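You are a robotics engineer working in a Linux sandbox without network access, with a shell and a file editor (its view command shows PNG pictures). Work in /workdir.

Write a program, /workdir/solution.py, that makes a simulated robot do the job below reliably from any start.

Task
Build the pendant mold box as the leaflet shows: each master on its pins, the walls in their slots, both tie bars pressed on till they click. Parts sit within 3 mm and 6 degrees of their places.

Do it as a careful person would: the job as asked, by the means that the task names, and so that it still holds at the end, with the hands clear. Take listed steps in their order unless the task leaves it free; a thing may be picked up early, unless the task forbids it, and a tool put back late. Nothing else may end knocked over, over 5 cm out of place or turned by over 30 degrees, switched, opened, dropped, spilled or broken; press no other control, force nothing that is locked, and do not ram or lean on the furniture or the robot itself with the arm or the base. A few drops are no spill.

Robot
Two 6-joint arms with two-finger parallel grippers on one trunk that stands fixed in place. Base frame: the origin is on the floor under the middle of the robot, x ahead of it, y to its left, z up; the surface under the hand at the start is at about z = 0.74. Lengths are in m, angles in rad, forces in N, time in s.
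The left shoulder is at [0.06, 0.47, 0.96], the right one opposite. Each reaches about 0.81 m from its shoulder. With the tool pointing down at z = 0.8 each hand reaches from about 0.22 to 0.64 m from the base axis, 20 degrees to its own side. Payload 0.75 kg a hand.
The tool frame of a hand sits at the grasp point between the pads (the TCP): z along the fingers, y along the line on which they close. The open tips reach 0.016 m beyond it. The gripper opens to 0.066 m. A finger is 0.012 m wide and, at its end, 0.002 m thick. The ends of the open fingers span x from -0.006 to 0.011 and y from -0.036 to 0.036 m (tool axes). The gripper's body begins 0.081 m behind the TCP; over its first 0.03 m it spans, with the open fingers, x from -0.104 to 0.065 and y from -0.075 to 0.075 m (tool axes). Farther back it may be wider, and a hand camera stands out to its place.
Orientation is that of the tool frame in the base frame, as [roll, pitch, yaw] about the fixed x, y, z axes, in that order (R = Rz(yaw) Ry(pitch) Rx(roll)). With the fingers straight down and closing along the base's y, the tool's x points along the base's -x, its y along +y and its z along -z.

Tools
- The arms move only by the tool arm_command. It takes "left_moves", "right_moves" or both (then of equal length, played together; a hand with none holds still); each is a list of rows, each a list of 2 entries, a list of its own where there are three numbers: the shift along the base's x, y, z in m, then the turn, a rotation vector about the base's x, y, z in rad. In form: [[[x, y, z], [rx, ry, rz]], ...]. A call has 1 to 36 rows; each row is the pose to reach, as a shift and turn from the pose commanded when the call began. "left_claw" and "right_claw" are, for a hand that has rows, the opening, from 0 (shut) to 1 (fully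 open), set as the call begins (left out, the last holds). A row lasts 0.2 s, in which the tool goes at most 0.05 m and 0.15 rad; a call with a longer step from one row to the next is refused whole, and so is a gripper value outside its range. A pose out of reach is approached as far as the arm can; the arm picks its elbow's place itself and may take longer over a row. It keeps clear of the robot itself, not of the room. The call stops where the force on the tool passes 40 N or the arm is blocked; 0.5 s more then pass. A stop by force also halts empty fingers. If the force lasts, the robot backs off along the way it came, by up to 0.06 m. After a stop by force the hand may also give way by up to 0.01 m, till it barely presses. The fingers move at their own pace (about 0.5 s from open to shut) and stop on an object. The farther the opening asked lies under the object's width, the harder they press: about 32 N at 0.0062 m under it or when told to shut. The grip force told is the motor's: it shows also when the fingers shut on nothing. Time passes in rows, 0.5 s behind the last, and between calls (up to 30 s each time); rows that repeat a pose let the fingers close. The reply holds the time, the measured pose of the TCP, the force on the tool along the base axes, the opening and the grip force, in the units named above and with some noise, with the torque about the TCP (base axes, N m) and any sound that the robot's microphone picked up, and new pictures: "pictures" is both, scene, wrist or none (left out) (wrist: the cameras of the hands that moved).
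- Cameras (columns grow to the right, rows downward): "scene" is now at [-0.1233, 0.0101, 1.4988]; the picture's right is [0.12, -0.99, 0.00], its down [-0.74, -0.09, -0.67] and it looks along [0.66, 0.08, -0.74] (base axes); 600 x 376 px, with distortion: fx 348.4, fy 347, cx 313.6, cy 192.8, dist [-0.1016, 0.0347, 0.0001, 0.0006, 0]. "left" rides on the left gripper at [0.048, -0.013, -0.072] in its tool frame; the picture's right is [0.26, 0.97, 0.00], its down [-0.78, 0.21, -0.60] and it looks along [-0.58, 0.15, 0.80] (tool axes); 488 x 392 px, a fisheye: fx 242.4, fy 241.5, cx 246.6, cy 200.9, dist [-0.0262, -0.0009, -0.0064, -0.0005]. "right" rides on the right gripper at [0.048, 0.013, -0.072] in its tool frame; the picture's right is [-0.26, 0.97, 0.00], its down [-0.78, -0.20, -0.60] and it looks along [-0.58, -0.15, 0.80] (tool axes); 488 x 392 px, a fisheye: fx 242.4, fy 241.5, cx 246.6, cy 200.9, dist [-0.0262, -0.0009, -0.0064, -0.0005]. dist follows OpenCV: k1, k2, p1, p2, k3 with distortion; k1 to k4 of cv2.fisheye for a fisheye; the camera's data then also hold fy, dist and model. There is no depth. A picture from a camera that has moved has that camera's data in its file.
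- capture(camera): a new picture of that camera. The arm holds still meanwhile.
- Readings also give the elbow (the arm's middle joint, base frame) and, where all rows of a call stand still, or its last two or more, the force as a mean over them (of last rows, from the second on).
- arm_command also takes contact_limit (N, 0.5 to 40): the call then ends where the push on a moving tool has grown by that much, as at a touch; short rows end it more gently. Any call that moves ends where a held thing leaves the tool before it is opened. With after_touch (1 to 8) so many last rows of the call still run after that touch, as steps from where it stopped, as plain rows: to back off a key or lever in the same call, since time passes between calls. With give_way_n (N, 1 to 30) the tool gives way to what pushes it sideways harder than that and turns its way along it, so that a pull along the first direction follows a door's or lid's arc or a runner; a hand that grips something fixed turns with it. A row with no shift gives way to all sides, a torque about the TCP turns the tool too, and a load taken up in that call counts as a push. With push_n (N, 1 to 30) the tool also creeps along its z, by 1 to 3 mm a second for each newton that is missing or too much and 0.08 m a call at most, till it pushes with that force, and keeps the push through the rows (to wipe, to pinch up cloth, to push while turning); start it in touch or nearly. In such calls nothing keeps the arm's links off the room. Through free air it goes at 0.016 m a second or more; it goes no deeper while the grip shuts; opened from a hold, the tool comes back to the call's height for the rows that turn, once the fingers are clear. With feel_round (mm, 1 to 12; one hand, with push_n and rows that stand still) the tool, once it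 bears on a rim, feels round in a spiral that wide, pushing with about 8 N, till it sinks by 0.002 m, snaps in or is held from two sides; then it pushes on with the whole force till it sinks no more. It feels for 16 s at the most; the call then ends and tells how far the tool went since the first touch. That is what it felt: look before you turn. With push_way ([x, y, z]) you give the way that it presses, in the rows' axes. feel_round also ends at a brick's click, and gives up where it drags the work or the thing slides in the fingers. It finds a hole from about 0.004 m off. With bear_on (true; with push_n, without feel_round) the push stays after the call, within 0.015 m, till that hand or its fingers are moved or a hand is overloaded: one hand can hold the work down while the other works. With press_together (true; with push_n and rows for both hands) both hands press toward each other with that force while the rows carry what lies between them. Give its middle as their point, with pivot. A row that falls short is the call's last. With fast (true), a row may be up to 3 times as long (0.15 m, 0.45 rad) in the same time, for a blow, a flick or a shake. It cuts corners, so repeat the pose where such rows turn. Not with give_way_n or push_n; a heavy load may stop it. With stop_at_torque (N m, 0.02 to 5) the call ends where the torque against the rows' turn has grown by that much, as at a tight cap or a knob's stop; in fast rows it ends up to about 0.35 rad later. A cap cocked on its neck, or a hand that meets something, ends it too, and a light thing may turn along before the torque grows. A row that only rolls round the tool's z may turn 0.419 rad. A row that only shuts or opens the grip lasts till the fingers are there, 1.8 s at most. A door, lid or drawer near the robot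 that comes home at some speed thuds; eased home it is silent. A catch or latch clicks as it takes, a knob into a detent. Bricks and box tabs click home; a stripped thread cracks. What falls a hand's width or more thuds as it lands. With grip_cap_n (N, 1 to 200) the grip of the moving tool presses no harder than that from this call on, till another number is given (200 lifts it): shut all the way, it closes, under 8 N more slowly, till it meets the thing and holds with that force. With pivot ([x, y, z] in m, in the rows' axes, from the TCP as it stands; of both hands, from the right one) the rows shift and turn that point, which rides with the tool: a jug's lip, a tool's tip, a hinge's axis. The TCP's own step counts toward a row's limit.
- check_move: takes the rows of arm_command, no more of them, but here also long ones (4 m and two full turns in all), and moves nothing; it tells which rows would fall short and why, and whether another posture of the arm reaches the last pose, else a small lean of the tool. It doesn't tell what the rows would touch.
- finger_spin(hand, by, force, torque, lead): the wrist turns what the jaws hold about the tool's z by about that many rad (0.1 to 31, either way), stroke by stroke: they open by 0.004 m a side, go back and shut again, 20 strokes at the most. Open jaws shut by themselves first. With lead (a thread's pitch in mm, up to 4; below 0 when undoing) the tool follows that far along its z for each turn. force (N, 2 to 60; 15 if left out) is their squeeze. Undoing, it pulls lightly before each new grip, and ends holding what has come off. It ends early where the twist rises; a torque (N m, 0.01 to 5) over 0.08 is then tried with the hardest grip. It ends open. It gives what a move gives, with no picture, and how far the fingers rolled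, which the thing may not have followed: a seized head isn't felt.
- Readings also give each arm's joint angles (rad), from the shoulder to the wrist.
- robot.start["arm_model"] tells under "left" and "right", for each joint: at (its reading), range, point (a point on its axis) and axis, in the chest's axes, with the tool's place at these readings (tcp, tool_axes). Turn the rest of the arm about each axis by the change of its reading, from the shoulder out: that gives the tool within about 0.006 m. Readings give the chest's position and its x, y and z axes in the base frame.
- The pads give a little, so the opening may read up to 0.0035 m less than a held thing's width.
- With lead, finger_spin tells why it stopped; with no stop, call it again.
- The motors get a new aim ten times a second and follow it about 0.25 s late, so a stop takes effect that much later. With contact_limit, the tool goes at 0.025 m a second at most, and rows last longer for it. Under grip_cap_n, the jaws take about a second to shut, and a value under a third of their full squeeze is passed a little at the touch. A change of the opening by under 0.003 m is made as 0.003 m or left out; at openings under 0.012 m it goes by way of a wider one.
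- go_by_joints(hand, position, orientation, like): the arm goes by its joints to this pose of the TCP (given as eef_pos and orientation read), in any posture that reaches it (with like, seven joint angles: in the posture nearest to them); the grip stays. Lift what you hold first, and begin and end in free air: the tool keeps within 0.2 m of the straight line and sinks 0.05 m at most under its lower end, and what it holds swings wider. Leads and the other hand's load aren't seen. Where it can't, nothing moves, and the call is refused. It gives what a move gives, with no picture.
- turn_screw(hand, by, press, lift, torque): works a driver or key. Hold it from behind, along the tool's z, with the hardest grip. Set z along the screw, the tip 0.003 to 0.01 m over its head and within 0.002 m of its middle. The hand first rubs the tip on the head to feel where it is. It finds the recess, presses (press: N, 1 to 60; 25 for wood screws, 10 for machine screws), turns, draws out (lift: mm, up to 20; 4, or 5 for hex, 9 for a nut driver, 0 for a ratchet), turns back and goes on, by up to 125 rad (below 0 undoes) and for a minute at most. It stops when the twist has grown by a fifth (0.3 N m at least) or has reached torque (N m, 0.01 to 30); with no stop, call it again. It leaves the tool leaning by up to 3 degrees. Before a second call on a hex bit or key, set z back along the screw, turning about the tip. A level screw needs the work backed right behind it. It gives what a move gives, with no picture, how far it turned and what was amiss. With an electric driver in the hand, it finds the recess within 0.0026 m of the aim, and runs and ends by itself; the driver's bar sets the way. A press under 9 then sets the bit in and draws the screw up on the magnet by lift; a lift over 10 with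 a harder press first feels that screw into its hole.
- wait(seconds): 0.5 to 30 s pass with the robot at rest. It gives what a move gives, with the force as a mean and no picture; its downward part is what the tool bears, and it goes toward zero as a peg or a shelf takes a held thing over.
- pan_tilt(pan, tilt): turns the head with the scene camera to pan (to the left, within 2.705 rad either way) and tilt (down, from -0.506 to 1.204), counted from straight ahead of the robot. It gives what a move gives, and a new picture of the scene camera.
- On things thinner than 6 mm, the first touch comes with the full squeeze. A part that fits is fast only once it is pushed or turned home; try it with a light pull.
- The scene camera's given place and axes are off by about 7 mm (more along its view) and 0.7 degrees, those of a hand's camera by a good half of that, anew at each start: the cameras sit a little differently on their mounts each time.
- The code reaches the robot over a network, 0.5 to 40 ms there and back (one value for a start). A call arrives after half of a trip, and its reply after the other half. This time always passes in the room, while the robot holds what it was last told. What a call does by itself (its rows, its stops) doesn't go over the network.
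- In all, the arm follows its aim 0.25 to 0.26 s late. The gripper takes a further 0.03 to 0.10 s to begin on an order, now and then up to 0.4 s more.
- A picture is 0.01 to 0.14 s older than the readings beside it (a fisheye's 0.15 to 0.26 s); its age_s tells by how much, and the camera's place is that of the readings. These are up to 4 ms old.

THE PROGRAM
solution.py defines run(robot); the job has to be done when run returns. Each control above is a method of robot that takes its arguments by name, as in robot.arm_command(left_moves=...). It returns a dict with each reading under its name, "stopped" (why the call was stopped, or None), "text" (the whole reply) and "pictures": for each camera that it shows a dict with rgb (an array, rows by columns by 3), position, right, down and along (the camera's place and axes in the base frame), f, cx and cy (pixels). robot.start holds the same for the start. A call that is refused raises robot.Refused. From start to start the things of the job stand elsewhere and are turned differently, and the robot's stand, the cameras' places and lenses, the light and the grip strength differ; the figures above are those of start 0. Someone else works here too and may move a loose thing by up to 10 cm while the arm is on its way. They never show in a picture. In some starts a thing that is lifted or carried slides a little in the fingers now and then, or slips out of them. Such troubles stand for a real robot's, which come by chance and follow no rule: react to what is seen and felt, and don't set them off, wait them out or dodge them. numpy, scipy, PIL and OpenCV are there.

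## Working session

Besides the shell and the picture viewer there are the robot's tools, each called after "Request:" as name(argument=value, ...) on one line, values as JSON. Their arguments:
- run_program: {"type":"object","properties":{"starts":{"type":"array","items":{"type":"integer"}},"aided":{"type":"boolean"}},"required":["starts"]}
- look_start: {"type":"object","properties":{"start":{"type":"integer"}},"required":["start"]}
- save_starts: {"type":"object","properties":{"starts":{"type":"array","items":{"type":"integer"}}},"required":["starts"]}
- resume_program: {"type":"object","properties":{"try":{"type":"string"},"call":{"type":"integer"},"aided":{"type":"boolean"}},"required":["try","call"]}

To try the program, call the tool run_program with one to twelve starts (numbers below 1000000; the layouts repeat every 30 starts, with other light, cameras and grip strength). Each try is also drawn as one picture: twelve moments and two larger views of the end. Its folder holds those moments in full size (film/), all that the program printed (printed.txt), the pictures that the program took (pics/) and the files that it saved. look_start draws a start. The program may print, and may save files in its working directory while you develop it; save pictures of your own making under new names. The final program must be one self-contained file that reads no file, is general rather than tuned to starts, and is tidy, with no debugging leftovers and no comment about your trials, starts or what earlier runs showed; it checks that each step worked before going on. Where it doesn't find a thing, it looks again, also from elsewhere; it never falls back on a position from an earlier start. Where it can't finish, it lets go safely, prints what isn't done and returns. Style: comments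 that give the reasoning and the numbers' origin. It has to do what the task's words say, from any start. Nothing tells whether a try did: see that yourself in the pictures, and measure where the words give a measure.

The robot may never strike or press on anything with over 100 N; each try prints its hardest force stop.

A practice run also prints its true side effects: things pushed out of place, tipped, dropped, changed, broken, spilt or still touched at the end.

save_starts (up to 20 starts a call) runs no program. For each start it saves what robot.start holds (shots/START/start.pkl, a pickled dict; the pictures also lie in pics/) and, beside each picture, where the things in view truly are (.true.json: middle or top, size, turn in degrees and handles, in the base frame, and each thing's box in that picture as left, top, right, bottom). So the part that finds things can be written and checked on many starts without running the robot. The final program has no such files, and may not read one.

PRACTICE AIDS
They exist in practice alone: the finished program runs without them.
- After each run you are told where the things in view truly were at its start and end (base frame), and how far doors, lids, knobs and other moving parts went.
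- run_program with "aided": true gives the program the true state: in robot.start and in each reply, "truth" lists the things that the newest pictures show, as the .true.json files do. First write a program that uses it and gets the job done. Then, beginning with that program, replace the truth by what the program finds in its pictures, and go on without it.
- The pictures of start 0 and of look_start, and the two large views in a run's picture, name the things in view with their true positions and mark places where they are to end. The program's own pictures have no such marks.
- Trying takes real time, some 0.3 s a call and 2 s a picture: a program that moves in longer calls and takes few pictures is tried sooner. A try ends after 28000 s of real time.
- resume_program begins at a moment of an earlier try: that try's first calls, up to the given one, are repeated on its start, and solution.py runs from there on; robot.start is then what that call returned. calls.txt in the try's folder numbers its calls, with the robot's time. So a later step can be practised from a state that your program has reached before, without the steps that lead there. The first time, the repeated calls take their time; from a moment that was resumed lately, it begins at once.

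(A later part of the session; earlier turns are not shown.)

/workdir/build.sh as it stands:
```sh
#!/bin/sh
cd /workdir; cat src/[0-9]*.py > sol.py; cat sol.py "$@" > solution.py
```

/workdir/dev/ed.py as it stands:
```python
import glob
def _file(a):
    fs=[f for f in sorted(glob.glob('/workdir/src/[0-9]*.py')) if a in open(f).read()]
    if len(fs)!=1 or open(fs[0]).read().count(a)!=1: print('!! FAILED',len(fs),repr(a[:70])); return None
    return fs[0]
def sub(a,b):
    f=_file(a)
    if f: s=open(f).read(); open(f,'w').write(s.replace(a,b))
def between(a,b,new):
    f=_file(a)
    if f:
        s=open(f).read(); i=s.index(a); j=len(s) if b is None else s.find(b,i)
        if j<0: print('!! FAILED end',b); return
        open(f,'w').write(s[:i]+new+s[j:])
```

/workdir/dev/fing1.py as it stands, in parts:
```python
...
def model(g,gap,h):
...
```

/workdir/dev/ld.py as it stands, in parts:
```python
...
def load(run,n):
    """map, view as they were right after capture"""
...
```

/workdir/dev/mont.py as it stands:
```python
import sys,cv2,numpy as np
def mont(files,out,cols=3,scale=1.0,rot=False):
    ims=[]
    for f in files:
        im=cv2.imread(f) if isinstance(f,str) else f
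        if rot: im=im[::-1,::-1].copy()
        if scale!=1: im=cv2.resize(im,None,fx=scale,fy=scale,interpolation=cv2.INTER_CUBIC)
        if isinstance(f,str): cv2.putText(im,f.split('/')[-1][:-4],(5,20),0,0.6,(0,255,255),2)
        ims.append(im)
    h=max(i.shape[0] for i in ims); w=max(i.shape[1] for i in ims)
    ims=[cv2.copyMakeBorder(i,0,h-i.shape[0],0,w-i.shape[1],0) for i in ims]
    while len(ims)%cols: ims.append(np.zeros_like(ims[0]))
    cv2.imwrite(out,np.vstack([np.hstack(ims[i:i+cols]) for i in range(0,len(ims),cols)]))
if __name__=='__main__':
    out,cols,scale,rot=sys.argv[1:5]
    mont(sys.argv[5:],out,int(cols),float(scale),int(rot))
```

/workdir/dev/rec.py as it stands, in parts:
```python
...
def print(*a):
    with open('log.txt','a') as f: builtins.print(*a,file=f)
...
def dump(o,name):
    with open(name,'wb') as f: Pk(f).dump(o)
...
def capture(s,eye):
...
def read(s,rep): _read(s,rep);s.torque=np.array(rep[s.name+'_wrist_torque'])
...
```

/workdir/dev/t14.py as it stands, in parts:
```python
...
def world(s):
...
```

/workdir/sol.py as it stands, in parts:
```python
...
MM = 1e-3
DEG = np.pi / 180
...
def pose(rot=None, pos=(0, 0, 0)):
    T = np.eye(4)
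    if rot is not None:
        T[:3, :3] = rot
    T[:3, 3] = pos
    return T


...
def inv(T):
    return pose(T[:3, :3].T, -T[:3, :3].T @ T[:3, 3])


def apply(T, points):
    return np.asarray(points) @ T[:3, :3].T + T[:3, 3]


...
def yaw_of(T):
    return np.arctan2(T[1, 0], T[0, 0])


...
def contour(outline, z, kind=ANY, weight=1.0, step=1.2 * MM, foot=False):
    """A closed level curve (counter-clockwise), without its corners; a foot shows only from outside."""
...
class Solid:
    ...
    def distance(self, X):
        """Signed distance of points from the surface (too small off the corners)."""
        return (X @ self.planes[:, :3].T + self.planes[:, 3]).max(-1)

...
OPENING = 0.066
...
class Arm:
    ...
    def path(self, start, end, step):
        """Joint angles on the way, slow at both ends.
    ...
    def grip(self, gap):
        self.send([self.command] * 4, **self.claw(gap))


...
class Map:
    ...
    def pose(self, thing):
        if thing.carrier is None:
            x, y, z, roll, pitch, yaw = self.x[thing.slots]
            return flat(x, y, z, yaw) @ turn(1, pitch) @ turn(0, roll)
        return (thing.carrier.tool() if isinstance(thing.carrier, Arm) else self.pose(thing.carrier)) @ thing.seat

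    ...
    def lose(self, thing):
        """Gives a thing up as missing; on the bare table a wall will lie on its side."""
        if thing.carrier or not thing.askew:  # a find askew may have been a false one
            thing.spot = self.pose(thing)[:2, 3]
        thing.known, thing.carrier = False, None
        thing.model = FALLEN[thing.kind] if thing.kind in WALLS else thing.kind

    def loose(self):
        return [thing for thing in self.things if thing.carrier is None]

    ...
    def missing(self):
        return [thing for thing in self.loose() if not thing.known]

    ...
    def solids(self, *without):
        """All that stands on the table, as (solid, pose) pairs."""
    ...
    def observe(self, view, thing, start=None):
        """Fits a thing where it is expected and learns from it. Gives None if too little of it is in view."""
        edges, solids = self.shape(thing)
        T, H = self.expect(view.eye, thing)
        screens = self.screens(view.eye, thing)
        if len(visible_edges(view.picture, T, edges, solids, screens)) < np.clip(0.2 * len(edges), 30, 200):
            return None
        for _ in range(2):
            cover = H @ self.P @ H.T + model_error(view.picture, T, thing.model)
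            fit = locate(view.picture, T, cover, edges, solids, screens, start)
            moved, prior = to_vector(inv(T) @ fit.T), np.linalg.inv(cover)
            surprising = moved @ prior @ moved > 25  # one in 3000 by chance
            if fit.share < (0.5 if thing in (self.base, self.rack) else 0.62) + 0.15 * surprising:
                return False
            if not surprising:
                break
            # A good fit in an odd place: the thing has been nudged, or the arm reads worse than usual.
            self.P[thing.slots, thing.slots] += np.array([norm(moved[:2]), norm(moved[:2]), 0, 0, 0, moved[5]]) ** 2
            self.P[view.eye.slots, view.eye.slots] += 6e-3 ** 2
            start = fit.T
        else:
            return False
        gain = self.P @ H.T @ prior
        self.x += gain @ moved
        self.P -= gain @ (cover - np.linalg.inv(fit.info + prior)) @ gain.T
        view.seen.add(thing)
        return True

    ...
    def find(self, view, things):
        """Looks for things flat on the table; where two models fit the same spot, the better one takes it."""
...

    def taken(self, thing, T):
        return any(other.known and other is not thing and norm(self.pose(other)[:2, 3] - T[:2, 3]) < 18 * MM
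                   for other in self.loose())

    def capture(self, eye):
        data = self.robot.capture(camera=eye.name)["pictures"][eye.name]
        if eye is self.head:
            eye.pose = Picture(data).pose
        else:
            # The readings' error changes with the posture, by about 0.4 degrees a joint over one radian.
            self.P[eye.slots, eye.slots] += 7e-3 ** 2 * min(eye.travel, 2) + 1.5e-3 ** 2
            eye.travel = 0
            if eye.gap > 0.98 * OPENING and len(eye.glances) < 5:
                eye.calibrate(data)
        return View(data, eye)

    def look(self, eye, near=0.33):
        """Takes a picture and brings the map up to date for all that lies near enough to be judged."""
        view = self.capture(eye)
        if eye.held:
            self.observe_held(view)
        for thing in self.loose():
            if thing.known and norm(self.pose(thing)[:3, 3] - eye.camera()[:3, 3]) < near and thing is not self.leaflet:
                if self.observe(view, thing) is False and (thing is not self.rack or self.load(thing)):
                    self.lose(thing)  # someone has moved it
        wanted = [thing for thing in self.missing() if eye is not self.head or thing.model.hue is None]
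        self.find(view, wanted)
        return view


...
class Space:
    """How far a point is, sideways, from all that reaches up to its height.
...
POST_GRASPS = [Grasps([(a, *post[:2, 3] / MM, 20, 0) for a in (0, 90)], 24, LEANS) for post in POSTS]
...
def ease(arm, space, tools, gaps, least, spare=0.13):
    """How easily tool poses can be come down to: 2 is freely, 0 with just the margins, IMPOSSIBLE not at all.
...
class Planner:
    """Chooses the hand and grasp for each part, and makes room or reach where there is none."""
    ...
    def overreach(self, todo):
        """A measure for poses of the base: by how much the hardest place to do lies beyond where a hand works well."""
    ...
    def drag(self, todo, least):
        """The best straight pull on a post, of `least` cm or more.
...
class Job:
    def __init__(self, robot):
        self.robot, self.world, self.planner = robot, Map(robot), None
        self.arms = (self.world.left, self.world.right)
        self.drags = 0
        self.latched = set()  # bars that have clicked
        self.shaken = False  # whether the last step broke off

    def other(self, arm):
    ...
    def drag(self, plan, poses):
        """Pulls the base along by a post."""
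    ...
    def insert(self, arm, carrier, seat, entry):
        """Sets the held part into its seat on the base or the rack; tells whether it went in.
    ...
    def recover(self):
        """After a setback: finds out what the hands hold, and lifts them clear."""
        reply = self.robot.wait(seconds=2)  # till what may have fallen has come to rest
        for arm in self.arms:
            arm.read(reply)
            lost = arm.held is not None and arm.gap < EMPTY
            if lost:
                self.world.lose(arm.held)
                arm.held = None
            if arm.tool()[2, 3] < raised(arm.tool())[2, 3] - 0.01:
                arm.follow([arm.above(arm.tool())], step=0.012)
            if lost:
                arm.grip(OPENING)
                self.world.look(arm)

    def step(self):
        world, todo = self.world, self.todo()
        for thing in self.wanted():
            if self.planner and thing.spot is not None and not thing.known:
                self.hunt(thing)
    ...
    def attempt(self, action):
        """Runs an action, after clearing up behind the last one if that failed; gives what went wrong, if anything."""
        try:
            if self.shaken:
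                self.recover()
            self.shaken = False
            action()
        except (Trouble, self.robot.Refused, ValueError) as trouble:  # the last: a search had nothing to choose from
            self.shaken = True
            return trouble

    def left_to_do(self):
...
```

View /tmp/m.png

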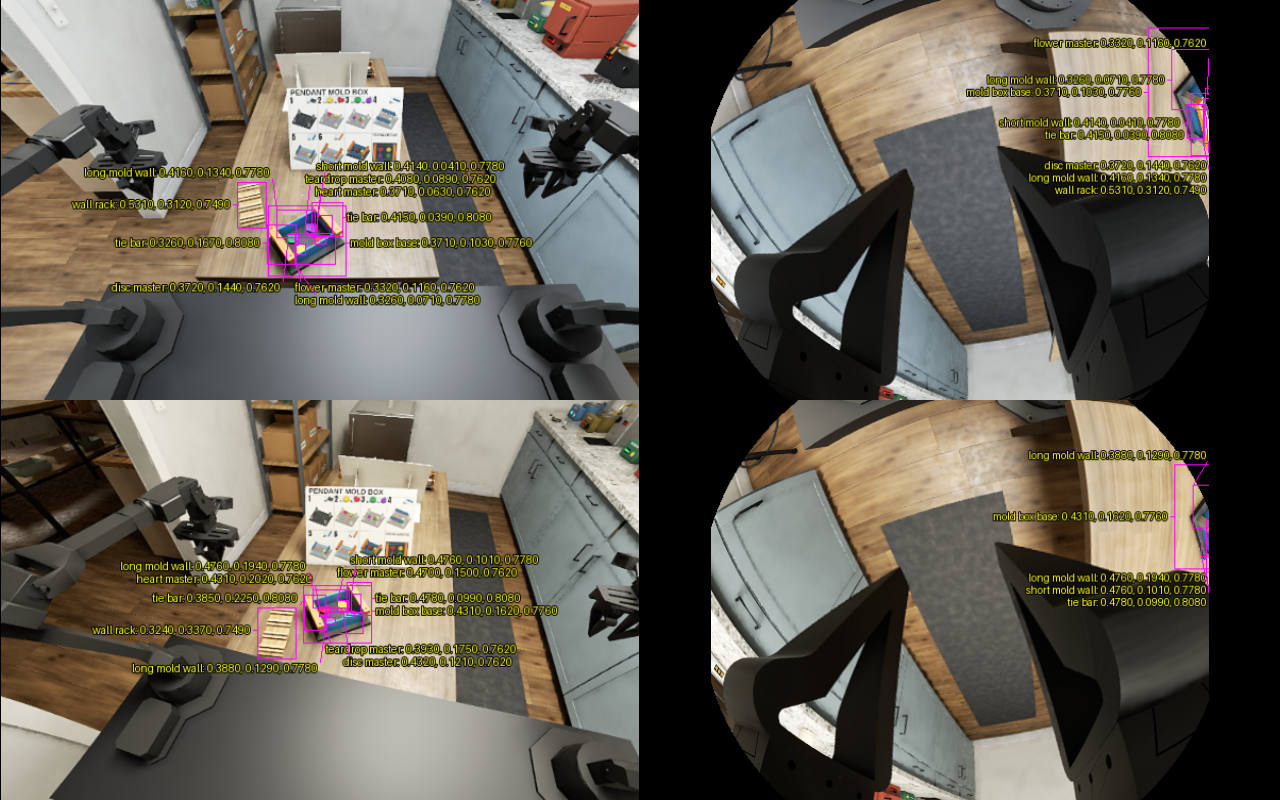

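```bash
cd /workdir && cat > /tmp/t.py <<'E'
import sys;sys.path.insert(0,'/workdir/dev')
from ld import *
w,v=load('027_start228',5)
w.capture=lambda eye:v
w.look(v.eye,.45)
for t in w.loose(): T=w.pose(t);print(t.model.name,t.known,(T[:2,3]*1000).round(),round(yaw_of(T)/DEG))
print((w.x[:18]*1000).round())
pl=Planner(w);todo=list(range(10))
print(pl.overreach(todo)(w.pose(w.base)[None]))
for least in (2,):
    p,poses,st=pl.drag(todo,least);print(p.merit,p.arm.name,len(poses),p.goal[:2,3],[s.model.name for s in st])
pickle.dump(None,open('/tmp/x','wb'))
sp=Space(w.solids());st=w.pose(w.base)
for g in POST_GRASPS: print([round(float((ease(a,sp,st@g.tools,.044,5*MM)-g.costs).max()),1) for a in pl.arms])
E
python /tmp/t.py; python dev/mont.py /tmp/m.png 3 0.55 0 runs/027_start228/look00{2,3,5}.jpg
```

```text
leaflet True [635.  34.] -102
base True [ 687. -123.] -14
rack True [349. 166.] -103
flower master True [436.  19.] 91
heart master True [ 345. -308.] -70
disc master True [299. -90.] 79
teardrop master True [ 259. -157.] 53
tie bar True [ 473. -197.] 11
tie bar True [ 208. -277.] 53
[ 36.  -3.  -7. -29.  38.  18.   5.  -1. -21.  30.  34. -53.  -3.  -0.  -6.  -4.  -3.  -5.]
[0.31561274]
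-32.98728923262872 right 25 [ 0.483837   -0.06045357] ['flower master', 'tie bar']
[-100.0, -100.0]
[-100.0, -100.0]
[-100.0, 1.2]
[-100.0, -100.0]
```

View /tmp/m.png

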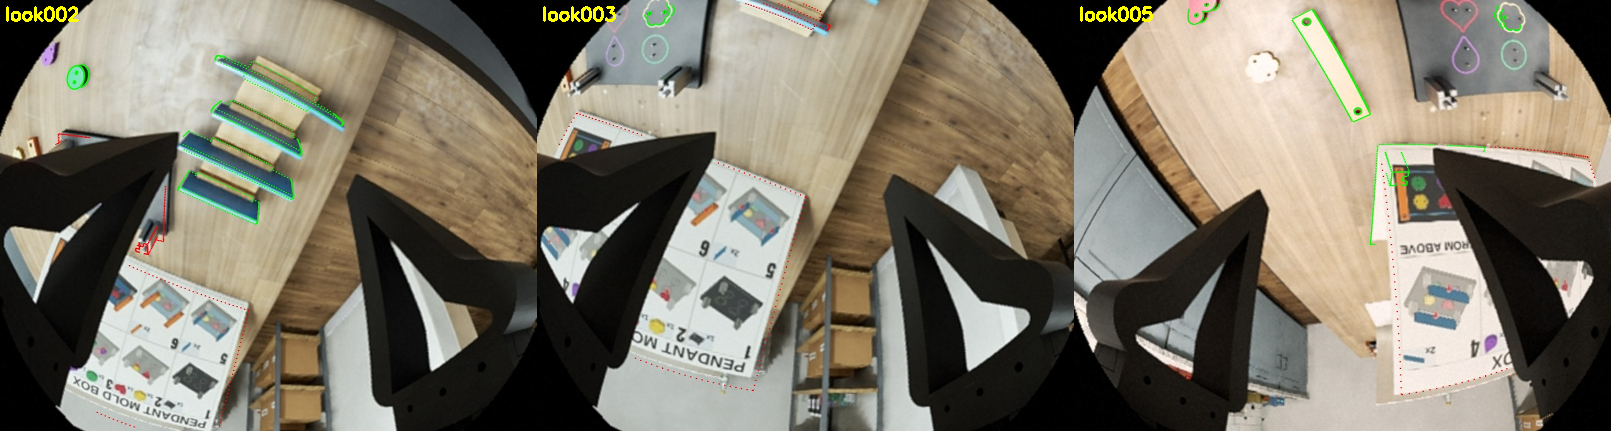

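```bash
cd /workdir && python - <<'E'
import sys; sys.path.insert(0,'dev')
from ed import *
sub('''        for _ in range(2):
            cover = H @''','''        for tries in (1, 2, 3):
            cover = H @''')
sub('''else 0.62) + 0.15 * surprising:''','''else 0.62) + 0.14 * tries * surprising:''')
sub('''            self.P[view.eye.slots, view.eye.slots] += 6e-3 ** 2
''','''            self.P[view.eye.slots, view.eye.slots] += (2e-3 * 3 ** tries) ** 2
''')
between('''    def taken(self, thing, T):''','''    def capture(self, eye):''','''    def taken(self, thing, T):
        """Whether something else is known to stand where a thing would be at this pose."""
        core = apply(T, contour(0.6 * thing.model.outline, 1 * MM, step=4 * MM).point)
        return any(solid.distance(apply(inv(S), core)).min() < 0 for solid, S in self.solids(thing, *self.load(thing)))

''')
sub('''        wanted = [thing for thing in self.missing() if eye is not self.head or thing.model.hue is None]
        self.find(view, wanted)
''','''        self.find(view, [thing for thing in self.missing() if thing.model.hue is None])
        # The parts are too small for the head, and the outlines drawn on a base not yet found would pass for them.
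        if eye is not self.head and self.base.known:
            self.find(view, [thing for thing in self.missing() if thing.model.hue is not None])
''')
sub('''        self.shaken = False  # whether the last step broke off
''','''        self.troubles = []  # what the steps since the last good one broke off with
''')
sub('''        """Runs an action, after clearing up behind the last one if that failed; gives what went wrong, if anything."""
        try:
            if self.shaken:
                self.recover()
            self.shaken = False
            action()
        except (Trouble, self.robot.Refused, ValueError) as trouble:  # the last: a search had nothing to choose from
            self.shaken = True
            return trouble
''','''        """Runs an action, after clearing up behind the last one if that failed; gives what went wrong, if anything."""
        try:
            if self.troubles:
                self.recover()
            action()
            self.troubles.clear()
        except (Trouble, self.robot.Refused, ValueError) as trouble:  # the last: a search had nothing to choose from
            self.troubles.append(str(trouble))
            return trouble
''')
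sub('''                arm.grip(OPENING)
                self.world.look(arm)
''','''                arm.grip(OPENING)
                self.world.look(arm)
        if self.troubles.count(self.troubles[-1]) % 3 == 0:  # the same again and again: the map may be wrong
            for thing in self.world.loose():
                if thing.known and thing is not self.world.leaflet:
                    self.world.lose(thing)
''')
E
./build.sh dev/rec.py; cat > /tmp/t.py <<'E'
import sys;sys.path.insert(0,'/workdir/dev')
from ld import *
for n in (3,5):
    w,v=load('027_start228',n)
    w.capture=lambda eye:v
    w.look(v.eye,.45);print(n,[t.model.name for t in v.seen])
    for t in w.loose()[1:4]: T=w.pose(t);print(t.model.name,t.known,(T[:2,3]*1000).round(),round(yaw_of(T)/DEG))
    print((w.x[:18]*1000).round())
E
python /tmp/t.py; grep -h -o "LOST [a-z]* *.\{0,2\} sh\(0\.[89]\|1\)[0-9.]* m[0-9]* d[^]]*" runs/02[0-7]_*/log.txt
```

```text
3 ['base']
base True [466. -30.] 89
rack True [347. 161.] -103
flower master False [0. 0.] 0
[ -9.  -5.  -3.   6. -12. -12.   0.   0.   0.   0.   0.   0.  -2.   1.  -8.  -5.   3.  -2.]
5 ['heart master', 'flower master', 'tie bar']
base False [456. -23.] 90
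rack True [348. 165.] -103
flower master True [435.  17.] 91
[ 33.  -2.  -9. -30.  37.  16.   9.   0. -22.  25.  37. -51.  -2.  -0.  -6.  -5.  -2.  -5.]
LOST rack sh0.93 m56 d[  3.  -12.2  20.6  -2.4  -3.1  -0.3
LOST rack sh0.93 m37 d[-0.   0.1 20.7 -2.4 -3.2 -0.1
LOST base sh0.96 m30 d[ 8.4 10.6 26.4  2.9  1.7 -0.5
LOST base sh0.97 m34 d[-1.5 -3.7  5.6  3.6  0.5 -0.1
```

```bash
cd /workdir && ls && wc -l src/*.py && cat build.sh && ./build.sh dev/rec.py && python -c "import ast;ast.parse(open('solution.py').read())" && ls runs | tail -5
```

```text
build.sh
dev
lay.py
pics
runs
shots
sol.py
solution.py
src
src_021
src_026
start0
v
   120 src/0_head.py
   124 src/1_models.py
   178 src/1b_parts.py
   282 src/2_vision.py
   220 src/3_arm.py
   313 src/4_map.py
   460 src/5_plan.py
   481 src/6_job.py
  2178 total
#!/bin/sh
cd /workdir; cat src/[0-9]*.py > sol.py; cat sol.py "$@" > solution.py
027_start227
027_start228
027_start229
027_start235
027_start238
```

Request:
run_program(starts=[240,241,244,246,247,251,252,254,255,256,258,228])

```text
start 240: the program ran to its end; ended at 785 s after 407 calls; force stops 0; side effects: none; picture: runs/028_start240/film.png
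truly, at the start (base frame, m): mold box base middle [0.521, 0.095, 0.776], turned 18.0 degrees; heart master middle [0.318, -0.134, 0.746], turned 96.0 degrees; flower master middle [0.368, -0.248, 0.746], turned 166.0 degrees; teardrop master middle [0.463, -0.062, 0.746], turned -5.0 degrees; disc master middle [0.391, -0.11, 0.746], turned 73.0 degrees; long mold wall middle [0.351, 0.287, 0.77], turned -92.0 degrees; short mold wall middle [0.401, 0.286, 0.77], turned -92.0 degrees; long mold wall middle [0.451, 0.284, 0.77], turned -92.0 degrees; short mold wall middle [0.501, 0.283, 0.77], turned -92.0 degrees; tie bar middle [0.298, 0.062, 0.747], turned -47.0 degrees; tie bar middle [0.566, -0.168, 0.747], turned 97.0 degrees; wall rack middle [0.426, 0.285, 0.749], turned -92.0 degrees
truly, at the end (base frame, m): mold box base middle [0.459, 0.125, 0.776], turned 13.0 degrees; heart master middle [0.422, 0.14, 0.762], turned 13.0 degrees; flower master middle [0.486, 0.156, 0.762], turned 13.0 degrees; teardrop master middle [0.432, 0.095, 0.762], turned 13.0 degrees; disc master middle [0.497, 0.109, 0.762], turned 13.0 degrees; long mold wall middle [0.472, 0.072, 0.778], turned -167.0 degrees; short mold wall middle [0.386, 0.108, 0.778], turned 103.0 degrees; long mold wall middle [0.447, 0.179, 0.778], turned 13.0 degrees; short mold wall middle [0.532, 0.143, 0.778], turned 103.0 degrees; tie bar middle [0.383, 0.108, 0.808], turned -167.0 degrees; tie bar middle [0.535, 0.143, 0.808], turned 13.0 degrees; wall rack middle [0.42, 0.286, 0.749], turned -92.0 degrees
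END placed 10 latched 2 calls 407 looks 110 real 1032s cpu 122s

start 241: the program ran to its end; ended at 834 s after 457 calls; force stops 0; side effects: none; picture: runs/028_start241/film.png
truly, at the start (base frame, m): mold box base middle [0.552, 0.088, 0.776], turned -106.0 degrees; heart master middle [0.3, 0.129, 0.746], turned 84.0 degrees; flower master middle [0.34, -0.27, 0.745], turned -161.0 degrees; teardrop master middle [0.399, 0.024, 0.746], turned 175.0 degrees; disc master middle [0.407, 0.105, 0.746], turned 13.0 degrees; long mold wall middle [0.474, 0.303, 0.77], turned -77.0 degrees; short mold wall middle [0.523, 0.314, 0.77], turned -77.0 degrees; long mold wall middle [0.572, 0.325, 0.77], turned -77.0 degrees; short mold wall middle [0.621, 0.336, 0.77], turned -77.0 degrees; tie bar middle [0.417, -0.158, 0.747], turned 34.0 degrees; tie bar middle [0.581, -0.09, 0.747], turned 84.0 degrees; wall rack middle [0.547, 0.319, 0.749], turned -77.0 degrees
truly, at the end (base frame, m): mold box base middle [0.505, 0.114, 0.776], turned -89.0 degrees; heart master middle [0.528, 0.147, 0.762], turned -89.0 degrees; flower master middle [0.529, 0.081, 0.762], turned -89.0 degrees; teardrop master middle [0.481, 0.146, 0.762], turned -89.0 degrees; disc master middle [0.481, 0.08, 0.762], turned -90.0 degrees; long mold wall middle [0.56, 0.115, 0.778], turned 91.0 degrees; short mold wall middle [0.506, 0.039, 0.778], turned -179.0 degrees; long mold wall middle [0.45, 0.113, 0.778], turned -89.0 degrees; short mold wall middle [0.503, 0.189, 0.778], turned 1.0 degrees; tie bar middle [0.506, 0.036, 0.808], turned -89.0 degrees; tie bar middle [0.504, 0.192, 0.808], turned 91.0 degrees; wall rack middle [0.545, 0.319, 0.749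], turned -78.0 degrees
END placed 10 latched 2 calls 457 looks 124 real 1127s cpu 143s

start 244: the program ran to its end; ended at 913 s after 485 calls; force stops 0; side effects: none; picture: runs/028_start244/film.png
truly, at the start (base frame, m): mold box base middle [0.571, 0.047, 0.776], turned 15.0 degrees; heart master middle [0.415, -0.137, 0.746], turned 175.0 degrees; flower master middle [0.319, -0.01, 0.745], turned -92.0 degrees; teardrop master middle [0.393, -0.054, 0.746], turned -19.0 degrees; disc master middle [0.538, -0.198, 0.746], turned 89.0 degrees; long mold wall middle [0.336, 0.239, 0.77], turned -73.0 degrees; short mold wall middle [0.384, 0.254, 0.77], turned -73.0 degrees; long mold wall middle [0.431, 0.269, 0.77], turned -73.0 degrees; short mold wall middle [0.479, 0.284, 0.77], turned -73.0 degrees; tie bar middle [0.362, 0.074, 0.747], turned -88.0 degrees; tie bar middle [0.644, -0.182, 0.747], turned -157.0 degrees; wall rack middle [0.407, 0.261, 0.749], turned -73.0 degrees
truly, at the end (base frame, m): mold box base middle [0.449, 0.097, 0.776], turned 16.0 degrees; heart master middle [0.411, 0.11, 0.762], turned 16.0 degrees; flower master middle [0.474, 0.129, 0.762], turned 16.0 degrees; teardrop master middle [0.423, 0.066, 0.762], turned 17.0 degrees; disc master middle [0.487, 0.083, 0.762], turned -165.0 degrees; long mold wall middle [0.433, 0.15, 0.778], turned 16.0 degrees; short mold wall middle [0.376, 0.077, 0.778], turned 106.0 degrees; long mold wall middle [0.464, 0.044, 0.778], turned -164.0 degrees; short mold wall middle [0.521, 0.118, 0.778], turned 106.0 degrees; tie bar middle [0.374, 0.075, 0.808], turned 16.0 degrees; tie bar middle [0.524, 0.118, 0.808], turned -164.0 degrees; wall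 rack middle [0.406, 0.261, 0.749], turned -73.0 degrees
END placed 10 latched 2 calls 485 looks 128 real 1176s cpu 137s

start 246: the program ran to its end; ended at 873 s after 459 calls; force stops 0; side effects: none; picture: runs/028_start246/film.png
truly, at the start (base frame, m): mold box base middle [0.484, 0.067, 0.776], turned 73.0 degrees; heart master middle [0.499, -0.242, 0.746], turned 143.0 degrees; flower master middle [0.521, -0.127, 0.745], turned 58.0 degrees; teardrop master middle [0.277, -0.283, 0.746], turned -8.0 degrees; disc master middle [0.319, -0.21, 0.746], turned -113.0 degrees; long mold wall middle [0.262, 0.266, 0.77], turned -76.0 degrees; short mold wall middle [0.311, 0.278, 0.77], turned -76.0 degrees; long mold wall middle [0.359, 0.29, 0.77], turned -76.0 degrees; short mold wall middle [0.408, 0.302, 0.77], turned -76.0 degrees; tie bar middle [0.269, 0.068, 0.747], turned 94.0 degrees; tie bar middle [0.325, -0.081, 0.747], turned -177.0 degrees; wall rack middle [0.335, 0.284, 0.749], turned -76.0 degrees; pendant mold box leaflet middle [0.745, -0.069, 0.873], turned -80.0 degrees
truly, at the end (base frame, m): mold box base middle [0.455, 0.102, 0.776], turned 80.0 degrees; heart master middle [0.427, 0.074, 0.762], turned 80.0 degrees; flower master middle [0.437, 0.139, 0.762], turned 80.0 degrees; teardrop master middle [0.472, 0.065, 0.762], turned -100.0 degrees; disc master middle [0.484, 0.13, 0.762], turned -101.0 degrees; long mold wall middle [0.401, 0.111, 0.778], turned 80.0 degrees; short mold wall middle [0.468, 0.175, 0.778], turned 170.0 degrees; long mold wall middle [0.509, 0.092, 0.778], turned 80.0 degrees; short mold wall middle [0.443, 0.027, 0.778], turned 170.0 degrees; tie bar middle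 [0.468, 0.179, 0.808], turned 80.0 degrees; tie bar middle [0.442, 0.025, 0.808], turned -100.0 degrees; wall rack middle [0.333, 0.284, 0.749], turned -76.0 degrees
END placed 10 latched 2 calls 459 looks 120 real 1120s cpu 140s

start 247: the program ran to its end; ended at 680 s after 375 calls; force stops 0; side effects: none; picture: runs/028_start247/film.png
truly, at the start (base frame, m): mold box base middle [0.606, 0.156, 0.776], turned -81.0 degrees; heart master middle [0.459, 0.171, 0.746], turned 122.0 degrees; flower master middle [0.325, -0.075, 0.746], turned -169.0 degrees; teardrop master middle [0.342, 0.065, 0.746], turned -173.0 degrees; disc master middle [0.406, 0.073, 0.746], turned 87.0 degrees; long mold wall middle [0.336, 0.389, 0.77], turned -94.0 degrees; short mold wall middle [0.386, 0.386, 0.77], turned -94.0 degrees; long mold wall middle [0.436, 0.383, 0.77], turned -94.0 degrees; short mold wall middle [0.486, 0.38, 0.77], turned -94.0 degrees; tie bar middle [0.479, -0.114, 0.747], turned -161.0 degrees; tie bar middle [0.603, -0.063, 0.747], turned -133.0 degrees; wall rack middle [0.411, 0.385, 0.749], turned -94.0 degrees
truly, at the end (base frame, m): mold box base middle [0.552, 0.202, 0.776], turned -80.0 degrees; heart master middle [0.57, 0.238, 0.762], turned -80.0 degrees; flower master middle [0.582, 0.173, 0.762], turned -80.0 degrees; teardrop master middle [0.524, 0.23, 0.762], turned -80.0 degrees; disc master middle [0.535, 0.165, 0.762], turned -80.0 degrees; long mold wall middle [0.498, 0.193, 0.778], turned -80.0 degrees; short mold wall middle [0.565, 0.127, 0.778], turned -170.0 degrees; long mold wall middle [0.606, 0.21, 0.778], turned 100.0 degrees; short mold wall middle [0.54, 0.275, 0.778],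 turned -170.0 degrees; tie bar middle [0.565, 0.125, 0.808], turned -80.0 degrees; tie bar middle [0.539, 0.279, 0.808], turned -80.0 degrees; wall rack middle [0.408, 0.385, 0.749], turned -94.0 degrees
END placed 10 latched 2 calls 375 looks 102 real 900s cpu 113s

start 251: the program ran to its end; ended at 771 s after 404 calls; force stops 0; side effects: none; picture: runs/028_start251/film.png
truly, at the start (base frame, m): mold box base middle [0.41, 0.018, 0.776], turned 92.0 degrees; heart master middle [0.275, -0.194, 0.746], turned -176.0 degrees; flower master middle [0.269, -0.068, 0.746], turned 177.0 degrees; teardrop master middle [0.532, -0.191, 0.746], turned 58.0 degrees; disc master middle [0.534, -0.079, 0.746], turned 124.0 degrees; long mold wall middle [0.284, 0.181, 0.77], turned -68.0 degrees; short mold wall middle [0.33, 0.2, 0.77], turned -68.0 degrees; long mold wall middle [0.376, 0.218, 0.77], turned -68.0 degrees; short mold wall middle [0.423, 0.237, 0.77], turned -68.0 degrees; tie bar middle [0.329, -0.31, 0.747], turned -88.0 degrees; tie bar middle [0.443, -0.172, 0.747], turned -4.0 degrees; wall rack middle [0.353, 0.209, 0.749], turned -68.0 degrees
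truly, at the end (base frame, m): mold box base middle [0.415, 0.026, 0.776], turned 86.0 degrees; heart master middle [0.39, -0.005, 0.762], turned 86.0 degrees; flower master middle [0.393, 0.061, 0.762], turned -94.0 degrees; teardrop master middle [0.436, -0.008, 0.762], turned 86.0 degrees; disc master middle [0.442, 0.058, 0.762], turned 85.0 degrees; long mold wall middle [0.47, 0.022, 0.778], turned 86.0 degrees; short mold wall middle [0.421, 0.101, 0.778], turned 176.0 degrees; long mold wall middle [0.36, 0.031, 0.778], turned 86.0 degrees; short mold wall middle [0.409, -0.048, 0.778], turned 176.0 degrees; tie bar middle [0.421, 0.104, 0.808], turned 86.0 degrees; tie bar middle [0.409, -0.052, 0.808], turned 86.0 degrees; wall rack middle [0.352, 0.209, 0.749], turned -68.0 degrees
END placed 10 latched 2 calls 404 looks 110 real 962s cpu 112s

start 252: the program ran to its end; ended at 833 s after 444 calls; force stops 0; side effects: none; picture: runs/028_start252/film.png
truly, at the start (base frame, m): mold box base middle [0.423, 0.103, 0.776], turned -111.0 degrees; heart master middle [0.422, -0.236, 0.746], turned -112.0 degrees; flower master middle [0.503, -0.201, 0.746], turned -35.0 degrees; teardrop master middle [0.344, -0.102, 0.746], turned 96.0 degrees; disc master middle [0.421, -0.156, 0.746], turned -102.0 degrees; long mold wall middle [0.302, 0.336, 0.77], turned -98.0 degrees; short mold wall middle [0.351, 0.329, 0.77], turned -98.0 degrees; long mold wall middle [0.401, 0.322, 0.77], turned -98.0 degrees; short mold wall middle [0.45, 0.315, 0.77], turned -98.0 degrees; tie bar middle [0.572, -0.13, 0.747], turned -76.0 degrees; tie bar middle [0.461, -0.061, 0.747], turned 89.0 degrees; wall rack middle [0.376, 0.325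, 0.749], turned -98.0 degrees; pendant mold box leaflet middle [0.679, 0.161, 0.873], turned -94.0 degrees
truly, at the end (base frame, m): mold box base middle [0.423, 0.103, 0.776], turned -111.0 degrees; heart master middle [0.456, 0.126, 0.762], turned -111.0 degrees; flower master middle [0.433, 0.064, 0.762], turned 69.0 degrees; teardrop master middle [0.413, 0.142, 0.762], turned -112.0 degrees; disc master middle [0.388, 0.081, 0.762], turned 68.0 degrees; long mold wall middle [0.372, 0.122, 0.778], turned -111.0 degrees; short mold wall middle [0.45, 0.173, 0.778], turned 159.0 degrees; long mold wall middle [0.474, 0.083, 0.778], turned 69.0 degrees; short mold wall middle [0.396, 0.033, 0.778], turned 159.0 degrees; tie bar middle [0.451, 0.176, 0.808], turned 69.0 degrees; tie bar middle [0.394, 0.03, 0.808], turned 69.0 degrees; wall rack middle [0.371, 0.327, 0.749], turned -98.0 degrees
END placed 10 latched 2 calls 444 looks 117 real 1083s cpu 134s

start 254: the program ran to its end; ended at 760 s after 359 calls; force stops 0; side effects: none; picture: runs/028_start254/film.png
truly, at the start (base frame, m): mold box base middle [0.515, 0.111, 0.776], turned 105.0 degrees; heart master middle [0.354, 0.229, 0.746], turned -93.0 degrees; flower master middle [0.256, 0.186, 0.745], turned -164.0 degrees; teardrop master middle [0.345, 0.075, 0.746], turned -15.0 degrees; disc master middle [0.249, 0.057, 0.746], turned -162.0 degrees; long mold wall middle [0.267, 0.31, 0.77], turned -68.0 degrees; short mold wall middle [0.314, 0.329, 0.77], turned -68.0 degrees; long mold wall middle [0.36, 0.348, 0.77], turned -68.0 degrees; short mold wall middle [0.406, 0.367, 0.77], turned -68.0 degrees; tie bar middle [0.399, -0.117, 0.747], turned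 -1.0 degrees; tie bar middle [0.569, -0.1, 0.747], turned 179.0 degrees; wall rack middle [0.337, 0.339, 0.749], turned -68.0 degrees
truly, at the end (base frame, m): mold box base middle [0.539, 0.192, 0.776], turned 100.0 degrees; heart master middle [0.522, 0.156, 0.762], turned 100.0 degrees; flower master middle [0.51, 0.221, 0.762], turned 100.0 degrees; teardrop master middle [0.568, 0.164, 0.762], turned 100.0 degrees; disc master middle [0.557, 0.229, 0.762], turned 99.0 degrees; long mold wall middle [0.485, 0.183, 0.778], turned -80.0 degrees; short mold wall middle [0.526, 0.266, 0.778], turned -170.0 degrees; long mold wall middle [0.593, 0.202, 0.778], turned 100.0 degrees; short mold wall middle [0.552, 0.118, 0.778], turned -170.0 degrees; tie bar middle [0.399, -0.117, 0.747], turned -1.0 degrees; tie bar middle [0.569, -0.1, 0.747], turned 179.0 degrees; wall rack middle [0.336, 0.338, 0.749], turned -68.0 degrees
END placed 8 latched 0 calls 359 looks 94 real 914s cpu 108s

start 255: the program ran to its end; ended at 885 s after 475 calls; force stops 0; side effects: none; picture: runs/028_start255/film.png
truly, at the start (base frame, m): mold box base middle [0.511, 0.092, 0.776], turned -67.0 degrees; heart master middle [0.256, -0.024, 0.746], turned -147.0 degrees; flower master middle [0.378, -0.239, 0.746], turned 122.0 degrees; teardrop master middle [0.291, -0.086, 0.746], turned 8.0 degrees; disc master middle [0.354, -0.009, 0.746], turned 79.0 degrees; long mold wall middle [0.353, 0.307, 0.77], turned -81.0 degrees; short mold wall middle [0.402, 0.314, 0.77], turned -81.0 degrees; long mold wall middle [0.452, 0.322, 0.77], turned -81.0 degrees; short mold wall middle [0.501, 0.33, 0.77], turned -81.0 degrees; tie bar middle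 [0.408, -0.123, 0.747], turned -5.0 degrees; tie bar middle [0.518, -0.143, 0.747], turned -119.0 degrees; wall rack middle [0.427, 0.318, 0.749], turned -81.0 degrees
truly, at the end (base frame, m): mold box base middle [0.494, 0.13, 0.776], turned -83.0 degrees; heart master middle [0.513, 0.165, 0.762], turned -83.0 degrees; flower master middle [0.522, 0.1, 0.762], turned 97.0 degrees; teardrop master middle [0.467, 0.16, 0.762], turned -83.0 degrees; disc master middle [0.474, 0.094, 0.762], turned 97.0 degrees; long mold wall middle [0.549, 0.136, 0.778], turned 97.0 degrees; short mold wall middle [0.502, 0.055, 0.778], turned -173.0 degrees; long mold wall middle [0.439, 0.123, 0.778], turned -83.0 degrees; short mold wall middle [0.485, 0.204, 0.778], turned 7.0 degrees; tie bar middle [0.484, 0.207, 0.808], turned -83.0 degrees; tie bar middle [0.503, 0.052, 0.808], turned -83.0 degrees; wall rack middle [0.426, 0.318, 0.749], turned -81.0 degrees
END placed 10 latched 2 calls 475 looks 123 real 1137s cpu 157s

start 256: the program ran to its end; ended at 694 s after 392 calls; force stops 0; side effects: none; picture: runs/028_start256/film.png
truly, at the start (base frame, m): mold box base middle [0.347, 0.072, 0.776], turned 179.0 degrees; heart master middle [0.197, 0.178, 0.746], turned 90.0 degrees; flower master middle [0.383, -0.166, 0.746], turned 161.0 degrees; teardrop master middle [0.232, -0.053, 0.746], turned -110.0 degrees; disc master middle [0.246, -0.167, 0.746], turned 56.0 degrees; long mold wall middle [0.309, 0.238, 0.77], turned -87.0 degrees; short mold wall middle [0.359, 0.241, 0.77], turned -87.0 degrees; long mold wall middle [0.409, 0.243, 0.77], turned -87.0 degrees; short mold wall middle [0.459, 0.246, 0.77], turned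 -87.0 degrees; tie bar middle [0.493, -0.195, 0.747], turned -149.0 degrees; tie bar middle [0.506, 0.09, 0.747], turned -150.0 degrees; wall rack middle [0.384, 0.242, 0.749], turned -87.0 degrees; pendant mold box leaflet middle [0.71, 0.041, 0.873], turned -85.0 degrees
truly, at the end (base frame, m): mold box base middle [0.347, 0.072, 0.776], turned 180.0 degrees; heart master middle [0.38, 0.049, 0.762], turned 180.0 degrees; flower master middle [0.314, 0.049, 0.762], turned 180.0 degrees; teardrop master middle [0.38, 0.095, 0.762], turned 179.0 degrees; disc master middle [0.314, 0.097, 0.762], turned 0.0 degrees; long mold wall middle [0.347, 0.127, 0.778], turned 0.0 degrees; short mold wall middle [0.422, 0.071, 0.778], turned -90.0 degrees; long mold wall middle [0.347, 0.017, 0.778], turned 179.0 degrees; short mold wall middle [0.272, 0.073, 0.778], turned 90.0 degrees; tie bar middle [0.269, 0.073, 0.808], turned 180.0 degrees; tie bar middle [0.425, 0.071, 0.808], turned -1.0 degrees; wall rack middle [0.383, 0.242, 0.749], turned -87.0 degrees
END placed 10 latched 2 calls 392 looks 105 real 949s cpu 107s

start 258: the program ran to its end; ended at 842 s after 455 calls; force stops 0; side effects: none; picture: runs/028_start258/film.png
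truly, at the start (base frame, m): mold box base middle [0.469, -0.032, 0.776], turned 90.0 degrees; heart master middle [0.356, -0.312, 0.746], turned -70.0 degrees; flower master middle [0.458, -0.275, 0.746], turned -159.0 degrees; teardrop master middle [0.271, -0.164, 0.746], turned 54.0 degrees; disc master middle [0.311, -0.098, 0.746], turned 77.0 degrees; long mold wall middle [0.289, 0.174, 0.77], turned -103.0 degrees; short mold wall middle [0.337, 0.163, 0.77], turned -103.0 degrees; long mold wall middle [0.386, 0.151, 0.77], turned -103.0 degrees; short mold wall middle [0.434, 0.139, 0.77], turned -103.0 degrees; tie bar middle [0.483, -0.205, 0.747], turned 101.0 degrees; tie bar middle [0.221, -0.281, 0.747], turned 143.0 degrees; wall rack middle [0.362, 0.157, 0.749], turned -103.0 degrees; pendant mold box leaflet middle [0.738, 0.001, 0.873], turned -104.0 degrees
truly, at the end (base frame, m): mold box base middle [0.401, -0.042, 0.776], turned 52.0 degrees; heart master middle [0.363, -0.054, 0.762], turned 52.0 degrees; flower master middle [0.402, -0.001, 0.762], turned 52.0 degrees; teardrop master middle [0.399, -0.082, 0.762], turned 51.0 degrees; disc master middle [0.44, -0.031, 0.762], turned -129.0 degrees; long mold wall middle [0.443, -0.076, 0.778], turned -128.0 degrees; short mold wall middle [0.354, -0.102, 0.778], turned 142.0 degrees; long mold wall middle [0.357, -0.008, 0.778], turned 52.0 degrees; short mold wall middle [0.448, 0.016, 0.778], turned 142.0 degrees; tie bar middle [0.352, -0.103, 0.808], turned 52.0 degrees; tie bar middle [0.449, 0.019, 0.808], turned -128.0 degrees; wall rack middle [0.361, 0.157, 0.749], turned -104.0 degrees
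END placed 10 latched 2 calls 455 looks 112 real 1058s cpu 133s

start 228: the program ran to its end; ended at 808 s after 440 calls; force stops 0; side effects: none; picture: runs/028_start228/film.png
truly, at the start (base frame, m): mold box base middle [0.469, -0.032, 0.776], turned 90.0 degrees; heart master middle [0.356, -0.312, 0.746], turned -70.0 degrees; flower master middle [0.458, -0.275, 0.746], turned -159.0 degrees; teardrop master middle [0.271, -0.164, 0.746], turned 54.0 degrees; disc master middle [0.311, -0.098, 0.746], turned 77.0 degrees; long mold wall middle [0.289, 0.174, 0.77], turned -103.0 degrees; short mold wall middle [0.337, 0.163, 0.77], turned -103.0 degrees; long mold wall middle [0.386, 0.151, 0.77], turned -103.0 degrees; short mold wall middle [0.434, 0.139, 0.77], turned -103.0 degrees; tie bar middle [0.483, -0.205, 0.747], turned 101.0 degrees; tie bar middle [0.221, -0.281, 0.747], turned 143.0 degrees; wall rack middle [0.362, 0.157, 0.749], turned -103.0 degrees; pendant mold box leaflet middle [0.738, 0.001, 0.873], turned -104.0 degrees
truly, at the end (base frame, m): mold box base middle [0.414, -0.052, 0.776], turned 52.0 degrees; heart master middle [0.376, -0.063, 0.762], turned 52.0 degrees; flower master middle [0.416, -0.011, 0.762], turned 52.0 degrees; teardrop master middle [0.412, -0.092, 0.762], turned 52.0 degrees; disc master middle [0.454, -0.041, 0.762], turned -128.0 degrees; long mold wall middle [0.458, -0.086, 0.778], turned -128.0 degrees; short mold wall middle [0.368, -0.112, 0.778], turned 142.0 degrees; long mold wall middle [0.371, -0.018, 0.778], turned 52.0 degrees; short mold wall middle [0.46, 0.007, 0.778], turned -38.0 degrees; tie bar middle [0.366, -0.113, 0.808], turned 52.0 degrees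; tie bar middle [0.462, 0.009, 0.808], turned -128.0 degrees; wall rack middle [0.359, 0.158, 0.749], turned -103.0 degrees
END placed 10 latched 2 calls 440 looks 117 real 1041s cpu 126s
```

```bash
cd /workdir && cat runs/028_start254/printed.txt | tail -5; tail -40 runs/028_start254/log.txt | cut -c1-200; cat dev/ev.sh
```

```text
END placed 8 latched 0 calls 359 looks 94 real 914s cpu 108s
    likely = sorted(likely_poses(picture, [table], level, yaws, half, 2 * MM), key=lambda entry: -entry[0])
                    ~~~~~~~~~~~~^^^^^^^^^^^^^^^^^^^^^^^^^^^^^^^^^^^^^^^^^^^^^
  File "solution.py", line 674, in likely_poses
    points, fields = grid(xs, ys, edges.point[:1, 2]).reshape(len(xs), len(ys), 3), []
                     ~~~~~~~~~~~~~~~~~~~~~~~~~~~~~~~~~~~~~~~~^^^^^^^^^^^^^^^^^^^^^

HUNT[346] base [0.541 0.192]
TROUBLE-X ValueError('cannot reshape array of size 0 into shape (321,461,3)')   File "solution.py", line 1140, in find
    fits = [entry for thing in things for entry in self.candidates(view, thing)]
                                                   ~~~~~~~~~~~~~~~^^^^^^^^^^^^^
  File "solution.py", line 1127, in candidates
    likely = sorted(likely_poses(picture, [table], level, yaws, half, 2 * MM), key=lambda entry: -entry[0])
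                    ~~~~~~~~~~~~^^^^^^^^^^^^^^^^^^^^^^^^^^^^^^^^^^^^^^^^^^^^^
  File "solution.py", line 674, in likely_poses
    points, fields = grid(xs, ys, edges.point[:1, 2]).reshape(len(xs), len(ys), 3), []
                     ~~~~~~~~~~~~~~~~~~~~~~~~~~~~~~~~~~~~~~~~^^^^^^^^^^^^^^^^^^^^^

HUNT[349] base [0.541 0.192]
TROUBLE-X ValueError('cannot reshape array of size 0 into shape (321,461,3)')   File "solution.py", line 1140, in find
    fits = [entry for thing in things for entry in self.candidates(view, thing)]
                                                   ~~~~~~~~~~~~~~~^^^^^^^^^^^^^
  File "solution.py", line 1127, in candidates
    likely = sorted(likely_poses(picture, [table], level, yaws, half, 2 * MM), key=lambda entry: -entry[0])
                    ~~~~~~~~~~~~^^^^^^^^^^^^^^^^^^^^^^^^^^^^^^^^^^^^^^^^^^^^^
  File "solution.py", line 674, in likely_poses
    points, fields = grid(xs, ys, edges.point[:1, 2]).reshape(len(xs), len(ys), 3), []
                     ~~~~~~~~~~~~~~~~~~~~~~~~~~~~~~~~~~~~~~~~^^^^^^^^^^^^^^^^^^^^^

HUNT[353] base [0.541 0.192]
TROUBLE-X ValueError('cannot reshape array of size 0 into shape (321,461,3)')   File "solution.py", line 1140, in find
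    fits = [entry for thing in things for entry in self.candidates(view, thing)]
                                                   ~~~~~~~~~~~~~~~^^^^^^^^^^^^^
  File "solution.py", line 1127, in candidates
    likely = sorted(likely_poses(picture, [table], level, yaws, half, 2 * MM), key=lambda entry: -entry[0])
                    ~~~~~~~~~~~~^^^^^^^^^^^^^^^^^^^^^^^^^^^^^^^^^^^^^^^^^^^^^
  File "solution.py", line 674, in likely_poses
    points, fields = grid(xs, ys, edges.point[:1, 2]).reshape(len(xs), len(ys), 3), []
                     ~~~~~~~~~~~~~~~~~~~~~~~~~~~~~~~~~~~~~~~~^^^^^^^^^^^^^^^^^^^^^

Not done: the tie bar is not in its place; the tie bar is not in its place. The last trouble: cannot reshape array of size 0 into shape (321,461,3).
#!/bin/sh
for d in "$@"; do echo == $d; grep -E "^(DROP|STRAY|HUNTED|SALVAGE|HANDOVER|TROUBLE|DRAW|DELIVER|Not done)|left the tool|sits False" $d/log.txt | grep -v "arm was stopped on its way" | cut -c1-${W:-110}; done
```

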